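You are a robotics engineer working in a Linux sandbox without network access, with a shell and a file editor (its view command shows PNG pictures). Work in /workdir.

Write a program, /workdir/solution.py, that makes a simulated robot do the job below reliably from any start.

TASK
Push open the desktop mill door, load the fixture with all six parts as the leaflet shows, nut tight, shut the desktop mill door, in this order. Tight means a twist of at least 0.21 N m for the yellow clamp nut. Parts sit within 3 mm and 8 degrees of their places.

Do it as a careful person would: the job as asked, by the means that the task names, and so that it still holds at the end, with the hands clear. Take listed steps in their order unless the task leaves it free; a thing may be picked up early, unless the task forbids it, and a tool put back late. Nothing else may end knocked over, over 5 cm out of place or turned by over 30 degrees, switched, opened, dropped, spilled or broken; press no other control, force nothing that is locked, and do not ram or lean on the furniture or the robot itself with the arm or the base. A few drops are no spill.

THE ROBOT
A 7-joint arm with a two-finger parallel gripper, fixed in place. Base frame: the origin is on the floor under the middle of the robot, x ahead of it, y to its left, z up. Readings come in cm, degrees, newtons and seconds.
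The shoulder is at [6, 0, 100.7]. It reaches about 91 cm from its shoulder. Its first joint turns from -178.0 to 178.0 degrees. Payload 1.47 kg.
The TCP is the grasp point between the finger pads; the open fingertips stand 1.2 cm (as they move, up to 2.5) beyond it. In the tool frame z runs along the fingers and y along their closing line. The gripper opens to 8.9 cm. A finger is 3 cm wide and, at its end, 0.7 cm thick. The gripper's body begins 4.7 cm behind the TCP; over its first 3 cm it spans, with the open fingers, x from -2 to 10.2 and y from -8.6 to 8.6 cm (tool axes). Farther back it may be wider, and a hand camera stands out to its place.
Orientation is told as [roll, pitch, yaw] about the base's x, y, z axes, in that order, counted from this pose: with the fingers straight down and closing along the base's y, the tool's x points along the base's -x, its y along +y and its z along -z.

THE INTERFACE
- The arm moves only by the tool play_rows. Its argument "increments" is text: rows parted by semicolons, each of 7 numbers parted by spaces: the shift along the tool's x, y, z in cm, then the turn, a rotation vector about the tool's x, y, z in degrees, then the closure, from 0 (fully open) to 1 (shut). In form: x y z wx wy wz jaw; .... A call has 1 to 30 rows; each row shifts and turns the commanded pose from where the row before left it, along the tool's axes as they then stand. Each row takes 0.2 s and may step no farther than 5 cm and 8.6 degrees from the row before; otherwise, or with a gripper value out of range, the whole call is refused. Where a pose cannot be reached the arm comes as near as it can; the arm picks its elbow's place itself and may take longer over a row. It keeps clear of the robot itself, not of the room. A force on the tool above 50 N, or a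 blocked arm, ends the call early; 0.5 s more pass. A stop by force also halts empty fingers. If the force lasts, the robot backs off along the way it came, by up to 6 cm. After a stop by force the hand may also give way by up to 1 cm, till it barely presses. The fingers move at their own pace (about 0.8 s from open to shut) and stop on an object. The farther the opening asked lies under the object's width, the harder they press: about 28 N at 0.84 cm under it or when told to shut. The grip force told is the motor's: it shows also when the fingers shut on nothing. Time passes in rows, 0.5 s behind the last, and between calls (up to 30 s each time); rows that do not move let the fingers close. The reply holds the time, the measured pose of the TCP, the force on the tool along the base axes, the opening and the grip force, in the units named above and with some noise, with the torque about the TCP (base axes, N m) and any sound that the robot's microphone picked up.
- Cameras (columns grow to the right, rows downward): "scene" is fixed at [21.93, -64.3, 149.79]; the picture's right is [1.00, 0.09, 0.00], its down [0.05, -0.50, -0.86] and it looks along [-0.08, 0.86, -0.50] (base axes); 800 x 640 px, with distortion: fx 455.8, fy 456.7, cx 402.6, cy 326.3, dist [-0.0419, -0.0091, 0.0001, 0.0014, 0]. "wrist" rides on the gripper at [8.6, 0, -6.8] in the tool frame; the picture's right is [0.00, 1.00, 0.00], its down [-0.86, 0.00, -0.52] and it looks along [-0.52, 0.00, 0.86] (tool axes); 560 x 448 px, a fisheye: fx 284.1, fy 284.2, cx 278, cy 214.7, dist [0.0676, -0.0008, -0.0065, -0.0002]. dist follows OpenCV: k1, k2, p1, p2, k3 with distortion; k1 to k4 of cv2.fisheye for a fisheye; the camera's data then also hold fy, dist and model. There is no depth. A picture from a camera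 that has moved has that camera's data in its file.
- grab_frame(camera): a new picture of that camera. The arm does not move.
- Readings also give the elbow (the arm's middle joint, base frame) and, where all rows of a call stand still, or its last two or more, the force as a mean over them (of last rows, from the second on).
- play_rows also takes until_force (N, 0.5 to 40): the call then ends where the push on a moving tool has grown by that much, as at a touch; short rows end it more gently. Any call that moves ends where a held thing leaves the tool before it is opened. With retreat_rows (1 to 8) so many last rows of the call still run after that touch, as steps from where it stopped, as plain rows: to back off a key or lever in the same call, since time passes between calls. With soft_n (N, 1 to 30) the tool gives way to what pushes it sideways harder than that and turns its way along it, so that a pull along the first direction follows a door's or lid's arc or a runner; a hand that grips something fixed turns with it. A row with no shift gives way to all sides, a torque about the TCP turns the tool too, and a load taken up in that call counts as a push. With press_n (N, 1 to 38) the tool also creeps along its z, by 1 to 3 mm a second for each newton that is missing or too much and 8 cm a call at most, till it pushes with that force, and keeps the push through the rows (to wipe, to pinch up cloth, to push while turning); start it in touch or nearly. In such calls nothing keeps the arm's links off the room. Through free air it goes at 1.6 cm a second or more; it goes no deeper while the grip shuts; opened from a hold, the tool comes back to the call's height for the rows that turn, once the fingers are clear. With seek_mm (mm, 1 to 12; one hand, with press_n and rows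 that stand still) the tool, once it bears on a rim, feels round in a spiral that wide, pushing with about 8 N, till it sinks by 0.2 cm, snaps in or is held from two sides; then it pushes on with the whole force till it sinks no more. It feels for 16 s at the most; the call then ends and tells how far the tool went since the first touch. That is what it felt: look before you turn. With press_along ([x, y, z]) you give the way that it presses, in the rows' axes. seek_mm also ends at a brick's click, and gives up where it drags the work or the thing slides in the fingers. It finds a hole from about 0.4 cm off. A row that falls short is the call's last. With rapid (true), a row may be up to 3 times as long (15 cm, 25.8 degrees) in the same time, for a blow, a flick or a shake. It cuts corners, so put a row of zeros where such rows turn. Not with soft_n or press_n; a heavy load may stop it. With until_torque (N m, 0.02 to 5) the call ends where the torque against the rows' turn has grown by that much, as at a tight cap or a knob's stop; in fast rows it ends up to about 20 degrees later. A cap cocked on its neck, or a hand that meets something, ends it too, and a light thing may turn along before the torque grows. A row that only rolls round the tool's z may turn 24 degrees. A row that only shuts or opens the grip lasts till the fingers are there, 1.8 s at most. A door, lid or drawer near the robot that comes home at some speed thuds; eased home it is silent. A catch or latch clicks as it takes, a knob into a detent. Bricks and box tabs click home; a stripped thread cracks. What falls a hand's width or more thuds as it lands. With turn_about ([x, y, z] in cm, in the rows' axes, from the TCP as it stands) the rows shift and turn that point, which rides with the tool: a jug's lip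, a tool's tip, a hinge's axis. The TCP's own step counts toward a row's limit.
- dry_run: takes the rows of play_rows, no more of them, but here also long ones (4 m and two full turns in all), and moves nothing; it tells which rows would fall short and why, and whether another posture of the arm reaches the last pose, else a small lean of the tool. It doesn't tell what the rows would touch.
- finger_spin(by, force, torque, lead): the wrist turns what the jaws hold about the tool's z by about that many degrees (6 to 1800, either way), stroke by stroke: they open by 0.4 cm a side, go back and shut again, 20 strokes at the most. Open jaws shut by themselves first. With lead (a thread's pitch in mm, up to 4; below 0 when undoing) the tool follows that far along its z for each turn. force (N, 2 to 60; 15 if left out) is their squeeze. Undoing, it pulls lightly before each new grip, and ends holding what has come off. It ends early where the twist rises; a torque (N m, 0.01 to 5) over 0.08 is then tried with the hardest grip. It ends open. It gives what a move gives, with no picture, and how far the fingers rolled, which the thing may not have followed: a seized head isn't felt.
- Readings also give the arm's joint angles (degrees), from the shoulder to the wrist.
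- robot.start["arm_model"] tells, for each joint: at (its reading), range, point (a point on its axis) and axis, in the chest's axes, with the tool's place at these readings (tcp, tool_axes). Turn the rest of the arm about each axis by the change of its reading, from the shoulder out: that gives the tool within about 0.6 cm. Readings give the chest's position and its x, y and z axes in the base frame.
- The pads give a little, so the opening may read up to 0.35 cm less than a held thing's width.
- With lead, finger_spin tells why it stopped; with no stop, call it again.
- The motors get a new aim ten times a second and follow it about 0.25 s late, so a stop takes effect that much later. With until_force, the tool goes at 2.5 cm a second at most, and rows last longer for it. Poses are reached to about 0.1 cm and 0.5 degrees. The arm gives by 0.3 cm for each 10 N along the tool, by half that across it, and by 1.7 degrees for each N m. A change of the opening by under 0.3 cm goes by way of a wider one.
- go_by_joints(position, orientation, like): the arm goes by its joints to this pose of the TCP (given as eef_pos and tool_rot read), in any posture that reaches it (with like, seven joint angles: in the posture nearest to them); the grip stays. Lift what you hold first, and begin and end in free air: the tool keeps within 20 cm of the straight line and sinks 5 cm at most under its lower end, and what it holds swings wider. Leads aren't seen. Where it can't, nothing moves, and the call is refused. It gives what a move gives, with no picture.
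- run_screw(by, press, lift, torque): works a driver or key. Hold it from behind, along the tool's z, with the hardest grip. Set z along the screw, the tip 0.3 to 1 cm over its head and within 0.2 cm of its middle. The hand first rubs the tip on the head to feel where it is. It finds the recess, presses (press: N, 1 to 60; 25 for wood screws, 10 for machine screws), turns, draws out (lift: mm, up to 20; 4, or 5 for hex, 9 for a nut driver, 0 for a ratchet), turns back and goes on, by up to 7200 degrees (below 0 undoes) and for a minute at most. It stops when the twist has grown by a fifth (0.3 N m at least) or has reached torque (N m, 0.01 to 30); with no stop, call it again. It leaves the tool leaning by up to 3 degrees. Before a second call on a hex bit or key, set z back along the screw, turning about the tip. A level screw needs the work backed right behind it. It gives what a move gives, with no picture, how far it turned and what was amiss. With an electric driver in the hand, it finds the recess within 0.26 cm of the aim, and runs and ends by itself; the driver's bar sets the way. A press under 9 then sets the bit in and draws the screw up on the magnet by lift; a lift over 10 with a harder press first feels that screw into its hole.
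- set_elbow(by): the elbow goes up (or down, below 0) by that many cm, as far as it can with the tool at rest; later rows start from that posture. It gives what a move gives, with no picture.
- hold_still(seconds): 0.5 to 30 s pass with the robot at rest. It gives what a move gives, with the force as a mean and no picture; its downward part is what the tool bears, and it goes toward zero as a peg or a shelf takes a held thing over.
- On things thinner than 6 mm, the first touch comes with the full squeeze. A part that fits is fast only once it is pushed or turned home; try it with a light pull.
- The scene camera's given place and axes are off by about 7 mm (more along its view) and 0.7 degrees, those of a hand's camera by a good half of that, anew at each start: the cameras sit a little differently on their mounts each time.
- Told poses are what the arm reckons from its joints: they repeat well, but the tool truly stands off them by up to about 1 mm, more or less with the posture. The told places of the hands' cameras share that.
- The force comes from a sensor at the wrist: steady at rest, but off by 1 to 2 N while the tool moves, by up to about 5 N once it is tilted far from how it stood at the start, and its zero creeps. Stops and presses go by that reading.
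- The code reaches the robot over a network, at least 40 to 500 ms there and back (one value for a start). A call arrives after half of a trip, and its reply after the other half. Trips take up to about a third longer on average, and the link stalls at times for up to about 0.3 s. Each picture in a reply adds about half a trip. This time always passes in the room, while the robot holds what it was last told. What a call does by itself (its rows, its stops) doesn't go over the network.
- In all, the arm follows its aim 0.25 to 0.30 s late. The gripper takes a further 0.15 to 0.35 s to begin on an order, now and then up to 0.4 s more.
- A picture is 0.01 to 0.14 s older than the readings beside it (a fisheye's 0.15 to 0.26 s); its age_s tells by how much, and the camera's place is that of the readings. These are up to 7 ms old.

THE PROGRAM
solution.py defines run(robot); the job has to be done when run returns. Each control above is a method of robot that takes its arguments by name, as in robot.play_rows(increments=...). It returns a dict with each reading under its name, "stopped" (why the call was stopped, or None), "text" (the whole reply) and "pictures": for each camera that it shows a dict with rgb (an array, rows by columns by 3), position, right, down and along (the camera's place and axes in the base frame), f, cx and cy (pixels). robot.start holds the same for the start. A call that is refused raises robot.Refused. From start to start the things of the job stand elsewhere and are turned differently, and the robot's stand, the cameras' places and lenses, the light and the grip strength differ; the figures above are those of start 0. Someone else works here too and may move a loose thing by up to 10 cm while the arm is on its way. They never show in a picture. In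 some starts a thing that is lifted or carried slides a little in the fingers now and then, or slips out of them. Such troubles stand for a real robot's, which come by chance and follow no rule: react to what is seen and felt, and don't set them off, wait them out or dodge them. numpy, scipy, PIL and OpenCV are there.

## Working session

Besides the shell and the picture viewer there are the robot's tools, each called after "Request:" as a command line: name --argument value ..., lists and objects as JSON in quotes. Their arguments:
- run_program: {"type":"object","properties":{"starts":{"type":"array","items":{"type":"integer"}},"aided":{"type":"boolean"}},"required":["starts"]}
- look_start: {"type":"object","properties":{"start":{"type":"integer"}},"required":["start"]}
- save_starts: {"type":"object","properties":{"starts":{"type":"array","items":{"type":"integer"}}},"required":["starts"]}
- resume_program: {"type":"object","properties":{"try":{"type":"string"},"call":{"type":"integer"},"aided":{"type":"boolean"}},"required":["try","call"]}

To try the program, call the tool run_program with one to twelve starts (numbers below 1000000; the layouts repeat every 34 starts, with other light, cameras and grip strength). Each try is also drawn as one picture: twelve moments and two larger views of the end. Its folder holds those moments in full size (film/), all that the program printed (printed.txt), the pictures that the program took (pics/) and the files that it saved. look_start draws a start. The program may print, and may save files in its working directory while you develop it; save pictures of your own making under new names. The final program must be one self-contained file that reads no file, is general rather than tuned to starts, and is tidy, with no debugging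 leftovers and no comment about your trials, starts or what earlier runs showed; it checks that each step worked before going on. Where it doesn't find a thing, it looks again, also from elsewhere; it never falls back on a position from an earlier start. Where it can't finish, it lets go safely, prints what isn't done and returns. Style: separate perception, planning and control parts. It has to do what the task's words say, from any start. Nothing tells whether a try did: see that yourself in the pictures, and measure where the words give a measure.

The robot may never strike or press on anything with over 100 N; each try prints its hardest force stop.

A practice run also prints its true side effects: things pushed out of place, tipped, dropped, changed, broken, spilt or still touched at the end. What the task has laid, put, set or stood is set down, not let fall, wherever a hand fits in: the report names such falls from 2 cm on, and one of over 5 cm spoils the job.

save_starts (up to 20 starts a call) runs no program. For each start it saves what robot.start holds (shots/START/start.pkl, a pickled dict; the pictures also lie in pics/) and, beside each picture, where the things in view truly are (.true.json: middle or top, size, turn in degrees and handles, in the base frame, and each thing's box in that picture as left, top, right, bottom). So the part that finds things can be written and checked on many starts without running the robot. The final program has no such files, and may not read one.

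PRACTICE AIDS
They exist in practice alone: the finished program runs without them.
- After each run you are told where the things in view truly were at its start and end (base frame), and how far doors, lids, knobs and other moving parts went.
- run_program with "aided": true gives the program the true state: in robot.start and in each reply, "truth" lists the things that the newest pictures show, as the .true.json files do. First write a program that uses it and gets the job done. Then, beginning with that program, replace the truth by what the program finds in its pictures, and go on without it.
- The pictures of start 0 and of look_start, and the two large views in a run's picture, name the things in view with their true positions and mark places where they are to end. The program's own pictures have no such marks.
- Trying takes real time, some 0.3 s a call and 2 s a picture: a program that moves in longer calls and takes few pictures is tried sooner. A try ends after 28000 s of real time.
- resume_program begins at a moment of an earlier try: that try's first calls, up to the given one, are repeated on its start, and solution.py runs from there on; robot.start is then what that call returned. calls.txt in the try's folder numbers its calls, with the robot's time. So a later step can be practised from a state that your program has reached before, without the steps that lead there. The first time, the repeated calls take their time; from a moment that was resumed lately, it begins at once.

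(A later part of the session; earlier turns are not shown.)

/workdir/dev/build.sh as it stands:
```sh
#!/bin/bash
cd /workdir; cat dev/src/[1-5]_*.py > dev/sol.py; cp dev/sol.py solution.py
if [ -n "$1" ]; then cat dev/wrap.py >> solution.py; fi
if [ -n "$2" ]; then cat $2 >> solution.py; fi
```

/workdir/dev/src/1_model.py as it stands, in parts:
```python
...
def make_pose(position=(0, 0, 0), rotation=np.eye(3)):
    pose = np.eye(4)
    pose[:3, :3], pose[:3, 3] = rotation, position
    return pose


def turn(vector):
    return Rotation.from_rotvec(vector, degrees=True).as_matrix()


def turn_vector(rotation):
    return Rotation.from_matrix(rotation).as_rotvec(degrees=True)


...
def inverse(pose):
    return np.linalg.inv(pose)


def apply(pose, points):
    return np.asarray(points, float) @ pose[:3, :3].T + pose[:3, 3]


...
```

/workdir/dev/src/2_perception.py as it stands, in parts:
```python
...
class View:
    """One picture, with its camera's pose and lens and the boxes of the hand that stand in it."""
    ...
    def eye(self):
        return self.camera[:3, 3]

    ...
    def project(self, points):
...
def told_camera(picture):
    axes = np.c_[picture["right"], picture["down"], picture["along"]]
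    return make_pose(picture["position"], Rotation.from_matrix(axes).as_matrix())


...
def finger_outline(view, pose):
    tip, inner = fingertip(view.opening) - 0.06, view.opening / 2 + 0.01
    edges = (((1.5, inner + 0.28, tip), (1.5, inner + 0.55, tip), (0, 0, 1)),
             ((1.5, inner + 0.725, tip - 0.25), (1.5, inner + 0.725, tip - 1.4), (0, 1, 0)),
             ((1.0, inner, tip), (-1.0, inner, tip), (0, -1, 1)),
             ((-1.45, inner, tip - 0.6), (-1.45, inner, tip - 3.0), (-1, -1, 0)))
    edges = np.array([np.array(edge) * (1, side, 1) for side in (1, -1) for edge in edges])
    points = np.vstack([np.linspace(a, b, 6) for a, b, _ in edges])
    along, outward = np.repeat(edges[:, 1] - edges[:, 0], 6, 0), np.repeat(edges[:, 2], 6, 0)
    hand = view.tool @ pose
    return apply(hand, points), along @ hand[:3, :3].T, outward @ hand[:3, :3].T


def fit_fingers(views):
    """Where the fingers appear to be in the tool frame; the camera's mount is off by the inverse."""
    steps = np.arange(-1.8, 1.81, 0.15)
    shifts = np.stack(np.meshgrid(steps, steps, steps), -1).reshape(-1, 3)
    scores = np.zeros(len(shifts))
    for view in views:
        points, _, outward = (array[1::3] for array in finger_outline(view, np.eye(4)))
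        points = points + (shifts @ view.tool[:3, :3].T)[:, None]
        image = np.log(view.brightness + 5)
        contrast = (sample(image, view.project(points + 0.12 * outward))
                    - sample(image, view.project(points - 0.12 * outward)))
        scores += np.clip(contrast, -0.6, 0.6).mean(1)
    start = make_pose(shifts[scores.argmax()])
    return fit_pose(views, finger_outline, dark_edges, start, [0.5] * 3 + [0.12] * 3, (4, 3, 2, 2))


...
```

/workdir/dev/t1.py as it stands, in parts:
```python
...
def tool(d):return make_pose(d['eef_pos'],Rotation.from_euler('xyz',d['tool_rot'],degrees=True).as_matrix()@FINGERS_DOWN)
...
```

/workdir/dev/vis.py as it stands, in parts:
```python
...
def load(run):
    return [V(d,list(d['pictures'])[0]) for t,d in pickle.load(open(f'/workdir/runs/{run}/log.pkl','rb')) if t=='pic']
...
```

```bash
cd /workdir && cat dev/vis.py && cat dev/cal2.py && cat dev/hand.py | head -80; cat dev/e4.py dev/e5.py dev/e6.py
```

```text
import pickle,cv2,numpy as np
from scipy.spatial.transform import Rotation as Rot
from scipy import ndimage as ndi
from scipy.optimize import least_squares
R0=np.diag([-1.,1.,-1.])
def rz(a):
    a=np.radians(a);return np.array([[np.cos(a),-np.sin(a),0],[np.sin(a),np.cos(a),0],[0,0,1]])
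def rv(w): return Rot.from_rotvec(w,degrees=True).as_matrix()
MP=np.array([8.67,0,-6.77]);MR=Rot.from_euler('zyx',[90,-31.12,0],degrees=True).as_matrix()
class V:
    def __init__(s,d,c='wrist'):
        p=d['pictures'][c];s.d=d;s.rgb=p['rgb'];s.f=np.array([p['f'],p['fy']]);s.c=np.array([p['cx'],p['cy']]);s.k=np.array(p['dist']);s.fish=p['model']=='fisheye'
        s.tp=np.array(d['eef_pos']);s.tR=Rot.from_euler('xyz',d['tool_rot'],degrees=True).as_matrix()@R0
        s.p=np.array(p['position']);s.R=np.c_[p['right'],p['down'],p['along']]
        if c=='wrist':
            s.tR=Rot.from_matrix(s.R).as_matrix()@MR.T
            s.mount(np.zeros(6))
        im=s.rgb.astype(np.float32);m=im.reshape(-1,3);m=m[(m.min(1)>60)&(m.max(1)<240)]
        g=np.median(m/m.mean(1,keepdims=True),0);im=im/g;r,gg,b=im[...,0],im[...,1],im[...,2]
        s.ch={'y':(r+gg)/2-b,'r':r-(gg+b)/2,'b':b-r,'g':im.mean(2)}
    def mount(s,x):
        s.p=s.tp+s.tR@(MP+x[:3]);s.R=s.tR@rv(x[3:6])@MR;return s
    def proj(s,P):
        q=(np.asarray(P,float)-s.p)@s.R
        if s.fish:
            r=np.hypot(q[...,0],q[...,1])+1e-12;t=np.arctan2(r,q[...,2]);k=s.k;t2=t*t
            return q[...,:2]*(t*(1+t2*(k[0]+t2*(k[1]+t2*(k[2]+t2*k[3]))))/r)[...,None]*s.f+s.c
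        K=np.array([[s.f[0],0,s.c[0]],[0,s.f[1],s.c[1]],[0,0,1]])
        return cv2.projectPoints(q.reshape(-1,1,3),np.zeros(3),np.zeros(3),K,s.k)[0].reshape(q.shape[:-1]+(2,))
    def ray(s,uv):
        K=np.array([[s.f[0],0,s.c[0]],[0,s.f[1],s.c[1]],[0,0,1]]);uv=np.asarray(uv,float)
        u=(cv2.fisheye.undistortPoints if s.fish else cv2.undistortPoints)(uv.reshape(-1,1,2),K,s.k).reshape(-1,2)
        d=np.c_[u,np.ones(len(u))]@s.R.T;return (d/np.linalg.norm(d,axis=1)[:,None]).reshape(uv.shape[:-1]+(3,))
    def onz(s,uv,z,ax=2):
        d=s.ray(uv);return s.p+d*((z-s.p[ax])/d[...,ax])[...,None]
def tri(obs):
    A=np.zeros((3,3));b=np.zeros(3)
    for v,uv in obs:
        d=v.ray(uv);M=np.eye(3)-np.outer(d,d);A+=M;b+=M@v.p
    p=np.linalg.solve(A,b);return np.round(p,2),[round(float(np.linalg.norm(v.proj(p)-uv)),1) for v,uv in obs]
def load(run):
    return [V(d,list(d['pictures'])[0]) for t,d in pickle.load(open(f'/workdir/runs/{run}/log.pkl','rb')) if t=='pic']
def box(a,b,z0,z1): return np.array([[i*a/2,j*b/2,z] for i in(-1,1) for j in(-1,1) for z in(z0,z1)])
def cyl(r,z0,z1,n=36):
    t=np.arange(n)*2*np.pi/n;return np.vstack([np.c_[r*np.cos(t),r*np.sin(t),np.full(n,z)] for z in(z0,z1)])
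def sil(v,W,sp=0.25):
    d=W-v.p;a=d.mean(0);a/=np.linalg.norm(a);e1=np.cross(v.R[:,1],a);e1/=np.linalg.norm(e1);e2=np.cross(a,e1)
    q=np.c_[d@e1,d@e2]/(d@a)[:,None];h=cv2.convexHull((q*1000).astype(np.float32),returnPoints=False).ravel()
    I=[];J=[];T=[]
    for i,j in zip(h,np.roll(h,-1)):
        L=np.linalg.norm(q[i]-q[j])*v.f[0];n=max(1,int(L/3))
        ts=(np.arange(n)+.5)/n
        if n>3: ts=ts[1:-1]
        for t in ts:I.append(i);J.append(j);T.append(t)
    I,J,T=np.array(I),np.array(J),np.array(T)[:,None]
    P=W[I]*(1-T)+W[J]*T;uv=v.proj(P);t=v.proj(P+1e-3*(W[J]-W[I]))-uv;t/=np.linalg.norm(t,axis=1)[:,None]
    n=np.c_[t[:,1],-t[:,0]]
    if ((uv-uv.mean(0))*n).sum()<0:n=-n
    return I,J,T,uv,n
def edges(img,uv,n,R,minc=8):
    s=np.arange(-R-2,R+2.01,.25);Q=uv[:,None]+s[None,:,None]*n[:,None]
    pr=ndi.map_coordinates(img,[Q[...,1],Q[...,0]],order=1,cval=np.nan)
    g=-ndi.gaussian_filter1d(pr,3,axis=1,order=1,mode='nearest')*4
    ok=np.isfinite(pr).all(1);g=np.nan_to_num(g);k=g[:,8:-8].argmax(1)+8;i=np.arange(len(k))
    a,b,c=g[i,k-1],g[i,k],g[i,k+1];o=s[k]+.25*.5*(a-c)/np.minimum(a-2*b+c,-1e-6)
    ok&=(b>minc)&(b>=a)&(b>=c)
    return uv+o[:,None]*n,ok
def drawboxes(v,B,k=2,crop=None):
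    im=cv2.resize(v.rgb[:,:,::-1].copy(),None,fx=k,fy=k,interpolation=cv2.INTER_CUBIC)
    cols=[(0,255,0),(0,0,255),(0,255,255),(255,0,255),(255,255,0),(0,128,255)]
    for bi,b in enumerate(B):
        C=np.array([[x,y,z] for x in b[0:2] for y in b[2:4] for z in b[4:6]],float)
        for i in range(8):
            for m in(1,2,4):
                if not i&m:
                    P=np.linspace(C[i],C[i|m],40);P=P[(P-v.p)@v.R[:,2]>1]
                    if len(P)>1:cv2.polylines(im,[np.round(((v.proj(P)+.5)*k-.5)*16).astype(np.int32)],False,cols[bi%6],1,cv2.LINE_AA,4)
    return im if crop is None else im[int(crop[1]*k):int(crop[3]*k),int(crop[0]*k):int(crop[2]*k)]
def rect(v,c,z,hx,hy,k,yaw=0):
    gx,gy=np.mgrid[hx:-hx:-1/k,hy:-hy:-1/k];P=np.stack([gx,gy,0*gx],-1)@rz(yaw).T+[c[0],c[1],z];uv=v.proj(P).astype(np.float32)
    return cv2.remap(v.rgb[:,:,::-1].copy(),uv[...,0],uv[...,1],cv2.INTER_CUBIC)
import sys;sys.path.insert(0,'/workdir/dev')
from vis import *
def tip(w): return 1.2+np.sqrt(5.5**2-(3.5465-(8.88-w)/2)**2)-4.204
def fsegs(w,f):
    t=tip(w)+f[0]+(f[2] if w>8 else 0);h=w/2+(f[4] if w>8 else 0);S=[];f=[f[0],f[1],0,f[3],0]
    for s in (1,-1):
        S.append(((1.5,s*(h+.28),t),(1.5,s*(h+.55),t),(0,0,1)))
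        S.append(((1.5,s*(h+f[1]),t-.25),(1.5,s*(h+f[1]),t-1.4),(0,s,0)))
        if w>2:
            S.append(((1.0,s*(h+f[4]),t-f[2]),(-1.0,s*(h+f[4]),t-f[2]),(0,-s,1)))
            S.append(((-f[3],s*(h+f[4]),t-.6),(-f[3],s*(h+f[4]),t-3),(-1,-s,0)))
    P=np.vstack([np.linspace(a,b,6) for a,b,n in S]);D=np.repeat([np.subtract(b,a) for a,b,n in S],6,0);N=np.repeat([n for a,b,n in S],6,0)
    return P,D,N
def calib(Vs,T,FV):
    objs=[t for t in T if t['name'].split()[-1] in('pin','blank','bar','nut')]
    x0=np.r_[np.zeros(6),74, .7,1.2,3.2, 1.6,.6,1.8, 4.4,6,1.8,8.4,2.8,1.2,0,0,np.ravel([[*t['centre'][:2],t['yaw']] for t in objs]),0,.66,.1,1.4,0]
    def verts(x,i):
        n=objs[i]['name'].split()[-1];o=x[21+3*i:24+3*i]
        M={'pin':lambda:cyl(*x[7:10],24),'nut':lambda:cyl(*x[10:13]),'blank':lambda:box(x[13],x[14],1.8-x[15],x[15]),'bar':lambda:box(x[16],x[17],1.2-x[18],x[18])}[n]()
        return M@rz(o[2]).T+[o[0],o[1],x[6]]
    sig=np.r_[[.5]*3,[.5]*3,.5,.1,.1,.1,.1,.1,.02,[.1,.1,.05]*2,.3,1e-4,[.5,.5,5]*len(objs),[.3]*5]
    x=x0.copy()
    for R in (12,6,3,2,2):
        ob=[];fo=[]
        for v in Vs:
            v.mount(x)
            for i,t in enumerate(objs):
                W=verts(x,i)
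                if ((W-v.p)@v.R[:,2]).min()<2:continue
                I,J,Tt,uv,n=sil(v,W);c=v.ch[{'pin':'r','bar':'b'}.get(t['name'].split()[-1],'y')]
                e,ok=edges(c/(v.ch['g']+20),uv,n,R,.08)
                e,ok2=edges(c,e,n,1.25,5);ok&=ok2
                ok&=ndi.map_coordinates(v.ch['g'],(e+3*n).T[::-1],order=0)>50
                if ok.mean()>.6:ob.append((v,i,I[ok],J[ok],Tt[ok],e[ok],n[ok]))
        if R<=6:
          for v in FV:
            v.mount(x);P,D,N=fsegs(v.d['opening'],x[-5:]);W=lambda P:v.proj(P@v.tR.T+v.tp);uv=W(P);t=W(P+1e-3*D)-uv;t/=np.linalg.norm(t,axis=1)[:,None];n=np.c_[t[:,1],-t[:,0]];n*=np.sign(((W(P+1e-3*N)-uv)*n).sum(1))[:,None]
            e,ok=edges(-v.ch['g'],uv,n,R);fo.append((v,ok,e[ok],n[ok]))
        def res(x,split=False):
            W=[verts(x,i) for i in range(len(objs))];[v.mount(x) for v in Vs+FV]
            r=[((v.proj(W[i][I]*(1-Tt)+W[i][J]*Tt)-e)*n).sum(1)+x[19] for v,i,I,J,Tt,e,n in ob]
            q=[3*((v.proj(fsegs(v.d['opening'],x[-5:])[0][ok]@v.tR.T+v.tp)-e)*n).sum(1) for v,ok,e,n in fo]
            return (r,q) if split else np.r_[np.concatenate(r+q),(x-x0)/sig]
        x=least_squares(res,x,loss='soft_l1',f_scale=.5,max_nfev=12,x_scale=sig).x
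    np.set_printoptions(precision=3,suppress=True,linewidth=160)
    r,q=res(x,True)
    print('mount',x[:6],'table',x[6].round(3),'rms',np.concatenate(r).std().round(3),[(len(a),(a/3).std().round(2)) for a in q])
    print('dims',x[7:20],'finger',x[-5:]);print((x-x0)[21:-5].reshape(-1,3).T[:2])
    return x
Vs=load('005_start0');T=pickle.load(open('/workdir/runs/005_start0/log.pkl','rb'))[0][1]['truth']
np.save('dev/m0.npy',calib(Vs[:12]+Vs[19:21],T,[Vs[i] for i in(11,13,15,18)]))
Vs=load('010_start6')[5:];T=pickle.load(open('/workdir/runs/010_start6/log.pkl','rb'))[0][1]['truth']
np.save('dev/m6.npy',calib(Vs[:10],T,Vs[9:]))
x=np.load('dev/m6.npy');out=[]
for v in Vs[9:12]:
    v.mount(x);P,D,N=fsegs(v.d['opening'],x[-5:]);uv=v.proj(P@v.tR.T+v.tp)[:24];c=uv.mean(0);k=6
    M=np.array([[k,0,-(c[0]-35)*k],[0,k,-(c[1]-35)*k]]);im=cv2.warpAffine(v.rgb[:,:,::-1].copy(),M,(420,600),flags=cv2.INTER_CUBIC);im=(255*(im/255.)**.6).astype(np.uint8)
    for p in uv:cv2.circle(im,tuple(np.round(M@[*p,1]).astype(int)),1,(0,0,255),-1)
    out.append(im)
cv2.imwrite('dev/a.png',np.hstack(out))
import sys;sys.path.insert(0,'dev')
from vis import *
def tip(w): return 1.2+np.sqrt(5.5**2-(3.5465-(8.88-w)/2)**2)-4.204
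def hb(w):
    t=tip(w);h=w/2;B=[]
    for s in(1,-1):
        for x,y0,y1,z0,z1 in((1.5,h,h+.7,t-2,t),(1.5,h,h+1.3,t-4.2,t-2),(1.5,h,h+2.,t-6.6,t-4.2),(.8,h,h+4.2,t-8.6,t-5.6)):
            B.append((-x,x,s*y0,s*y1,z0,z1))
    B+=[(-2.2,2.2,-5,5,-8,-5),(-3.75,3.75,-5,5,-15,-8),(-6.2,-3,-2.6,2.6,-13.4,-8.7),(8.2,11.7,-1.5,1.5,-10.7,-7.1),(-4.5,4.5,-4.5,4.5,-28,-18)]
    return B
Vs=load('010_start6');out=[]
for v in Vs[:5]:
    c=v.proj(v.tp-10*v.tR[:,2]);print(c,np.linalg.norm(v.tp-v.p))
    v.p=v.tR.T@(v.p-v.tp);v.R=v.tR.T@v.R
    out.append(drawboxes(v,hb(v.d['opening']),.7))
out.append(out[0]*0)
cv2.imwrite('dev/a.png',np.vstack([np.hstack(out[:3]),np.hstack(out[3:])]))
Z=np.array([0,0,1.])
def run(robot):
    a=Arm(robot);a.jaw=1
    try:
        for i in range(4):
            d=a.take(robot.finger_spin(by=720,force=15,torque=0.3,lead=1.25),'spin');print(d['joint angles'],d['stopped']);tr(a,'nut')
            if d['stopped']:break
        print(d['text'])
    finally: a.save()
def run(robot):
    a=Arm(robot);a.jaw=1
    try:
        print(robot.start['text'][-400:],robot.start['stopped'])
        tr(a,'pin');a.grip(8.9);go(a,[36,45,103],ori(0));tr(a,'pin');go(a,[36,22,103],ori(0));tr(a,'pin')
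    finally: a.save()
def run(robot):
    a=Arm(robot);a.loud=False
    try:
        go(a,[35,-25,118],ori(-90))
        for p,R,w in (([18,-42,112],ori(-120),8.9),([18,-42,112],ori(-210),8.9),([18,-42,112],ori(-300),3),([18,-42,112],ori(-120,30),3),([18,-42,112],ori(-210,0,-25),3)):
            a.grip(w);go(a,p,R,tail=2);a.pic('scene')
            if R[0,0]<-.4 and R[1,0]<-.4: go(a,p,ori(-210))
        a.grip(8.9)
        go(a,[16,-45,98],ori(-150))
        for p,R in (([14,-48,96],ori(-110)),([14,-50,85],ori(-110)),([14,-44,85],ori(-110)),([12,-44,90],ori(-180)),([12,-40,90],ori(-270)),([16,-42,90],ori(-360)),([12,-42,88],ori(-300,20)),([12,-42,88],ori(-200,-20)),([12,-44,88],ori(-120,20))):
            go(a,p,R,tail=2);a.pic()
        go(a,[12,-42,84],ori(-180))
        for w in (8.9,6,3,0):
            a.grip(w);a.play([[0]*6+[a.jaw]]*2);a.pic()
    finally: a.save()
```

View /workdir/start0/pics/000_scene.png

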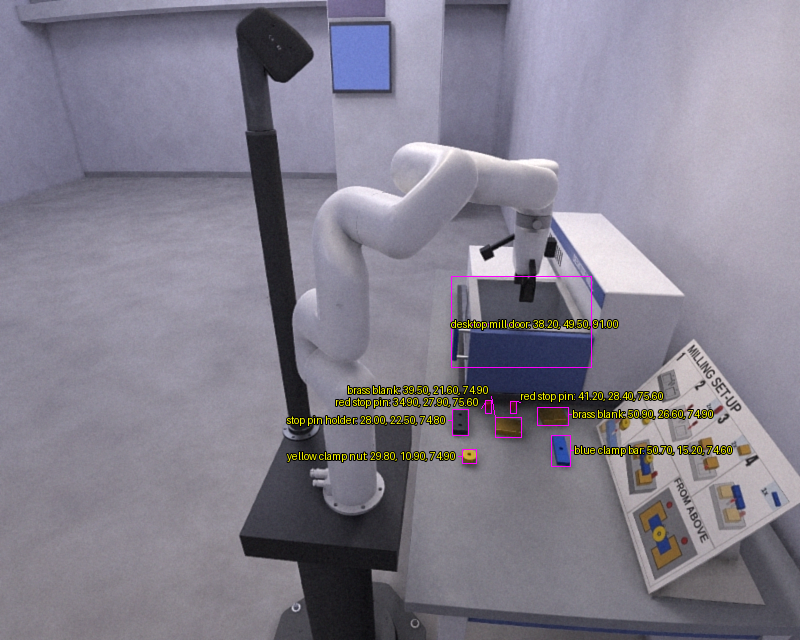

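View /workdir/start0/pics/000_wrist.png

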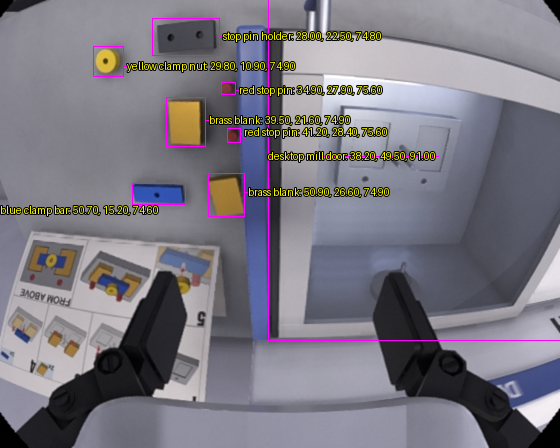

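```bash
cd /workdir && export OMP_NUM_THREADS=1 OPENBLAS_NUM_THREADS=1 && cat > dev/t2.py <<'EOF'
from t1 import *
import vis
out=[]
for run,fi,m in (('005_start0',[0,1,2,19,13,15],'m0'),('010_start6',[5,8,9,15,16,14],'m6')):
    L=pickle.load(open(f'/workdir/runs/{run}/log.pkl','rb'));d0=L[0][1];P=[d for t,d in L if t=='pic']
    mount=inverse(tool(d0))@told_camera(d0['pictures']['wrist'])
    x=np.load(f'/workdir/dev/{m}.npy');print(mount[:3,3],x[:6],x[-5:])
    ref=make_pose(vis.MP+x[:3],turn(x[3:6])@vis.MR)
    row=[]
    for i in fi[:1]+fi[-2:]:
        d=P[i];v=View(d['pictures']['wrist'],tool(d)@ref,tool(d),d['opening']);print(d['opening'])
        im=d['pictures']['wrist']['rgb'][:,:,::-1].copy()
        for p in v.project(finger_outline(v,np.eye(4))[0]):cv2.circle(im,tuple(np.round(p).astype(int)),1,(0,0,255),-1)
        v=View(d['pictures']['wrist'],tool(d)@mount,tool(d),d['opening'])
        for p in v.project(finger_outline(v,np.eye(4))[0]):cv2.circle(im,tuple(np.round(p).astype(int)),1,(0,255,0),-1)
        row.append(im)
    out.append(np.hstack(row))
cv2.imwrite('/workdir/dev/a.png',np.vstack(out))
EOF
cd dev && python t2.py
```

```text
[ 8.61  0.12 -6.73] [ 0.72 -0.16 -0.65  0.13  0.24 -0.57] [-0.1   0.73  0.01  1.44  0.01]
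8.88
6.0
3.2
[ 8.61  0.08 -6.78] [-0.42 -0.23  0.13 -0.15  0.19 -0.19] [-0.13  0.74  0.    1.46  0.02]
8.88
3.0
8.88
```

View /workdir/dev/a.png

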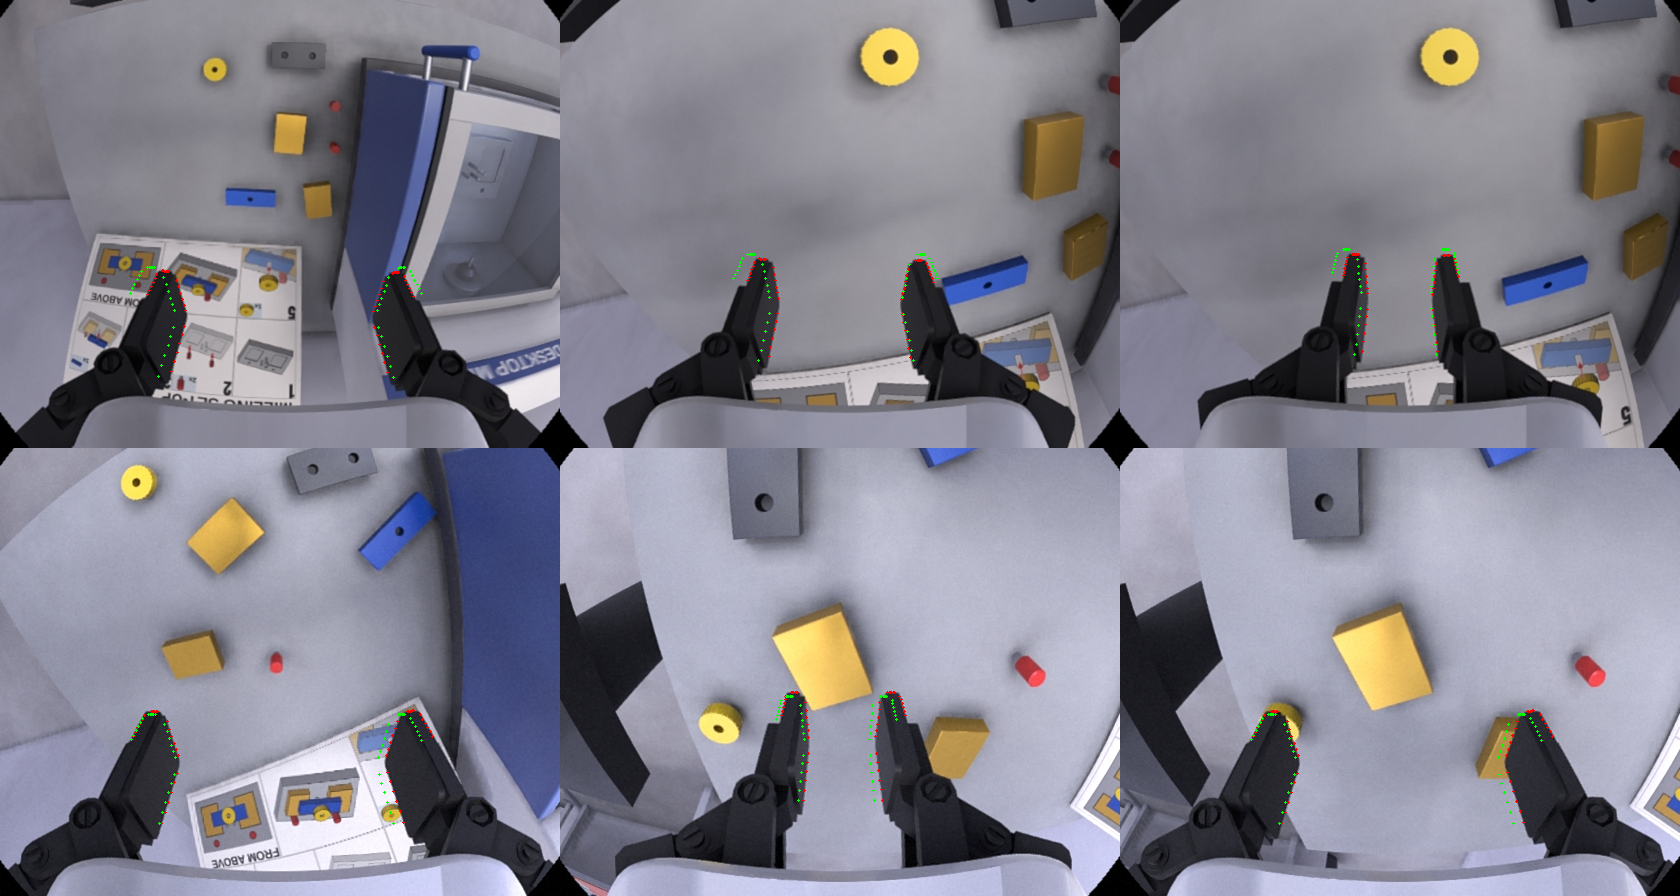

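```bash
cd /workdir && export OMP_NUM_THREADS=1 OPENBLAS_NUM_THREADS=1 && cat > dev/t2.py <<'EOF'
from t1 import *
import vis
for run,fi,m in (('005_start0',[0,1,2,19,13,15],'m0'),('010_start6',[5,8,9,15,16,14],'m6')):
    L=pickle.load(open(f'/workdir/runs/{run}/log.pkl','rb'));d0=L[0][1];P=[d for t,d in L if t=='pic']
    mount=inverse(tool(d0))@told_camera(d0['pictures']['wrist'])
    x=np.load(f'/workdir/dev/{m}.npy')
    ref=make_pose(vis.MP+x[:3],turn(x[3:6])@vis.MR)
    E=mount@inverse(ref);print('want',E[:3,3],turn_vector(E[:3,:3]), turn_vector(mount[:3,:3]@vis.MR.T))
    for i in fi:
        d=P[i];v=View(d['pictures']['wrist'],tool(d)@mount,tool(d),d['opening'])
        m2=inverse(tool(d))@told_camera(d['pictures']['wrist'])
        f=fit_fingers([v]);print(d['opening'],f.quality,f.pose[:3,3],turn_vector(f.pose[:3,:3]),m2[:3,3],turn_vector(m2[:3,:3]@vis.MR.T),d['tool_rot'])
EOF
cd dev && python t2.py
```

```text
want [-0.81  0.19  0.66] [-0.09 -0.23  0.65] [0.04 0.01 0.08]
8.88 0.125 [-0.88  0.4   0.68] [ 0.06  0.   -0.09] [ 8.59  0.09 -6.82] [-0.04 -0.01  0.1 ] [0.1, 0.0, 0.0]
8.88 0.020833333333333332 [-0.89  0.09  0.52] [-0.01 -0.01  0.01] [ 8.62  0.09 -6.75] [-0.04  0.02 -0.  ] [0.0, 0.0, -0.1]
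8.88 0.2708333333333333 [-1.13  0.32  0.89] [ 0.07 -0.01 -0.06] [ 8.58  0.12 -6.76] [-0.07  0.02  0.  ] [0.0, 0.0, -0.1]
8.88 0.14583333333333334 [-0.9   0.14  0.56] [ 0.    0.01 -0.01] [ 8.6   0.11 -6.75] [-0.03 -0.03  0.08] [-0.1, 0.2, 0.0]
6.0 0.10416666666666667 [-0.91  0.15  0.74] [ 0.11 -0.04 -0.14] [ 8.61  0.1  -6.74] [-0.05  0.02  0.04] [0.2, -0.1, -20.0]
3.2 0.14583333333333334 [-1.21  0.14  0.94] [-0.04 -0.    0.04] [ 8.61  0.1  -6.74] [-0.05  0.02  0.03] [0.2, -0.1, -20.0]
want [ 0.33  0.26 -0.17] [ 0.17 -0.23  0.22] [ 0.02 -0.04  0.03]
8.88 0.4375 [0.04 0.46 0.12] [-0.    0.01 -0.01] [ 8.77  0.02 -6.77] [-0.02 -0.07  0.13] [-0.1, -0.1, -110.0]
8.88 0.3333333333333333 [ 0.45  0.4  -0.17] [-0.01  0.02  0.01] [ 8.73 -0.09 -6.77] [0.03 0.01 0.05] [0.1, 0.1, -179.8]
8.88 0.10416666666666667 [ 0.17  0.1  -0.15] [ 0.02 -0.01 -0.01] [ 8.57 -0.08 -6.78] [-0.04  0.03  0.  ] [0.1, 0.1, 89.9]
6.01 0.6666666666666666 [0.35 0.34 0.  ] [-0.03 -0.01 -0.06] [ 8.69 -0.05 -6.78] [ 0.02 -0.01  0.08] [0.0, 0.0, -179.8]
3.0 0.16666666666666666 [0.23 0.24 0.35] [-0.09  0.   -0.02] [ 8.69 -0.05 -6.78] [ 0.02 -0.01  0.08] [0.0, 0.0, -179.8]
8.88 0.375 [ 0.41  0.49 -0.09] [-0.02  0.01  0.01] [ 8.69 -0.06 -6.78] [ 0.02 -0.01  0.08] [0.0, 0.0, -179.8]
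```

```bash
cd /workdir && export OMP_NUM_THREADS=1 OPENBLAS_NUM_THREADS=1 && python - <<'EOF'
import re
p='dev/src/2_perception.py';s=open(p).read()
s=s.replace('''    hand = view.tool @ pose
    return apply(hand, points), along @ hand[:3, :3].T, outward @ hand[:3, :3].T
''','''    return apply(pose, points), along @ pose[:3, :3].T, outward @ pose[:3, :3].T
''')
s=s.replace('''    """Where the fingers appear to be in the tool frame; the camera's mount is off by the inverse."""''','''    """Where the fingers appear in views given in the tool frame; the mount is off by the inverse."""''')
s=s.replace("points = points + (shifts @ view.tool[:3, :3].T)[:, None]","points = points + shifts[:, None]")
s=s.replace("[0.5] * 3 + [0.12] * 3, (4, 3, 2, 2))","[0.5] * 3 + [RP] * 3, (5, 4, 3, 2, 2))")
s=s.replace("def fit_fingers(views):","def fit_fingers(views, RP=0.12):")
open(p,'w').write(s)
EOF
dev/build.sh; cat > dev/t2.py <<'EOF'
from t1 import *
import vis
for run,fi,m in (('005_start0',[0,1,2,19,13,15],'m0'),('010_start6',[5,8,9,15,16,14],'m6')):
    L=pickle.load(open(f'/workdir/runs/{run}/log.pkl','rb'));d0=L[0][1];P=[d for t,d in L if t=='pic']
    mount=inverse(tool(d0))@told_camera(d0['pictures']['wrist'])
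    x=np.load(f'/workdir/dev/{m}.npy')
    ref=make_pose(vis.MP+x[:3],turn(x[3:6])@vis.MR)
    E=mount@inverse(ref);print('want',E[:3,3],turn_vector(E[:3,:3]))
    Vs=[View(P[i]['pictures']['wrist'],mount,np.eye(4),P[i]['opening']) for i in fi]
    for v in Vs:
        f=fit_fingers([v]);print(v.opening,f.quality,f.pose[:3,3],turn_vector(f.pose[:3,:3]))
    for rp in (.12,.3,1):
        f=fit_fingers(Vs,rp);print(rp,f.quality,f.pose[:3,3],turn_vector(f.pose[:3,:3]))
print()
for s in range(34):
    d=pickle.load(open(f'/workdir/shots/{s}/start.pkl','rb'));mount=inverse(tool(d))@told_camera(d['pictures']['wrist'])
    f=fit_fingers([View(d['pictures']['wrist'],mount,np.eye(4),d['opening'])],.3);print(s,round(f.quality,2),f.pose[:3,3],turn_vector(f.pose[:3,:3]),d['pictures']['wrist']['f'])
EOF
cd dev && python t2.py
```

```text
want [-0.81  0.19  0.66] [-0.09 -0.23  0.65]
8.88 1.0 [-0.79  0.18  0.65] [-0.26  0.01  0.26]
8.88 0.875 [-0.8   0.17  0.66] [-0.25  0.01  0.26]
8.88 0.8333333333333334 [-0.78  0.18  0.68] [-0.15  0.01  0.12]
8.88 1.0 [-0.79  0.18  0.66] [-0.26  0.01  0.28]
6.0 1.0 [-0.83  0.18  0.69] [-0.19 -0.    0.24]
3.2 1.0 [-0.86  0.18  0.73] [-0.12 -0.    0.21]
0.12 0.951388888888889 [-0.8   0.18  0.66] [-0.26 -0.07  0.38]
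0.3 0.951388888888889 [-0.8   0.18  0.66] [-0.21 -0.21  0.47]
1 0.951388888888889 [-0.8   0.18  0.66] [-0.18 -0.31  0.51]
want [ 0.33  0.26 -0.17] [ 0.17 -0.23  0.22]
8.88 1.0 [ 0.37  0.25 -0.22] [-0.01  0.03  0.02]
8.88 1.0 [ 0.37  0.25 -0.22] [-0.01  0.04  0.03]
8.88 0.9583333333333334 [ 0.37  0.25 -0.22] [-0.01  0.04  0.01]
6.01 0.9791666666666666 [ 0.32  0.25 -0.18] [-0.01  0.02  0.06]
3.0 1.0 [ 0.31  0.25 -0.17] [ 0.01 -0.01  0.1 ]
8.88 1.0 [ 0.36  0.25 -0.22] [-0.01  0.03  0.03]
0.12 0.9895833333333334 [ 0.36  0.25 -0.22] [ 0.03 -0.04  0.08]
0.3 0.9895833333333334 [ 0.36  0.26 -0.22] [ 0.1  -0.11  0.14]
1 0.9895833333333334 [ 0.36  0.26 -0.22] [ 0.12 -0.16  0.17]

0 1.0 [-0.77  0.17  0.69] [-0.16  0.   -0.04] 284.1
1 1.0 [ 0.35  0.05 -0.38] [ 0.3   0.16 -0.15] 284.1
2 0.94 [-0.58 -0.29  0.25] [-0.12  0.15 -0.06] 284.1
3 1.0 [-0.15  0.39 -0.27] [-0.34  0.25  0.4 ] 284.1
4 1.0 [ 0.91 -0.09 -0.17] [ 0.12  0.23 -0.3 ] 284.1
5 0.96 [-0.07  0.02 -0.  ] [-0.07  0.18  0.  ] 284.1
6 1.0 [ 0.37  0.25 -0.23] [0.   0.17 0.06] 284.1
7 1.0 [ 0.01 -0.33  0.14] [-0.35  0.21  0.4 ] 284.1
8 1.0 [ 0.46 -0.45 -0.2 ] [0.12 0.29 0.03] 284.1
9 1.0 [-0.89 -0.71  0.8 ] [ 0.4   0.08 -0.14] 284.1
10 1.0 [ 0.   -0.26 -0.74] [0.05 0.29 0.26] 284.1
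11 1.0 [ 0.    0.07 -0.12] [0.06 0.19 0.12] 284.1
12 0.96 [-0.11  0.08  0.01] [ 0.14  0.22 -0.26] 284.1
13 1.0 [-0.01 -0.28 -0.14] [ 0.23  0.08 -0.09] 284.1
14 1.0 [ 0.78 -0.6  -0.42] [-0.15  0.27 -0.01] 284.1
15 1.0 [ 0.26 -0.03  0.32] [0.01 0.12 0.05] 284.1
16 1.0 [-0.26 -0.08 -0.1 ] [-0.07  0.15 -0.05] 284.1
17 1.0 [ 0.2   0.17 -0.43] [-0.11  0.29  0.18] 284.1
18 0.98 [ 0.25  0.39 -0.27] [-0.02  0.13 -0.08] 284.1
19 1.0 [ 0.13  0.06 -0.5 ] [-0.01  0.25  0.2 ] 284.1
20 0.98 [ 0.56 -0.19 -0.36] [ 0.32  0.16 -0.19] 284.1
21 1.0 [-0.05  0.39 -0.52] [ 0.07  0.25 -0.03] 284.1
22 0.96 [ 0.61 -0.14 -0.67] [-0.06  0.23 -0.06] 284.1
23 0.88 [ 0.21 -0.04 -1.09] [ 0.15  0.29 -0.33] 284.1
24 0.98 [ 0.24  0.26 -0.15] [-0.09  0.27  0.03] 284.1
25 1.0 [ 0.13 -0.09  0.37] [ 0.38  0.22 -0.21] 284.1
26 0.98 [ 0.    0.03 -0.34] [-0.16  0.2   0.2 ] 284.1
27 0.96 [-0.08  0.05  0.1 ] [0.01 0.03 0.11] 284.1
28 1.0 [ 0.08 -0.34 -0.11] [-0.32  0.26  0.47] 284.1
29 1.0 [0.18 0.3  0.04] [-0.04  0.25  0.22] 284.1
30 1.0 [0.13 0.15 0.3 ] [ 0.09  0.22 -0.12] 284.1
31 0.98 [0.17 0.14 0.04] [ 0.1   0.27 -0.06] 284.1
32 1.0 [-0.38  0.5   0.35] [0.04 0.24 0.02] 284.1
33 1.0 [ 0.52 -0.48 -0.82] [-0.06  0.35  0.11] 284.1
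```

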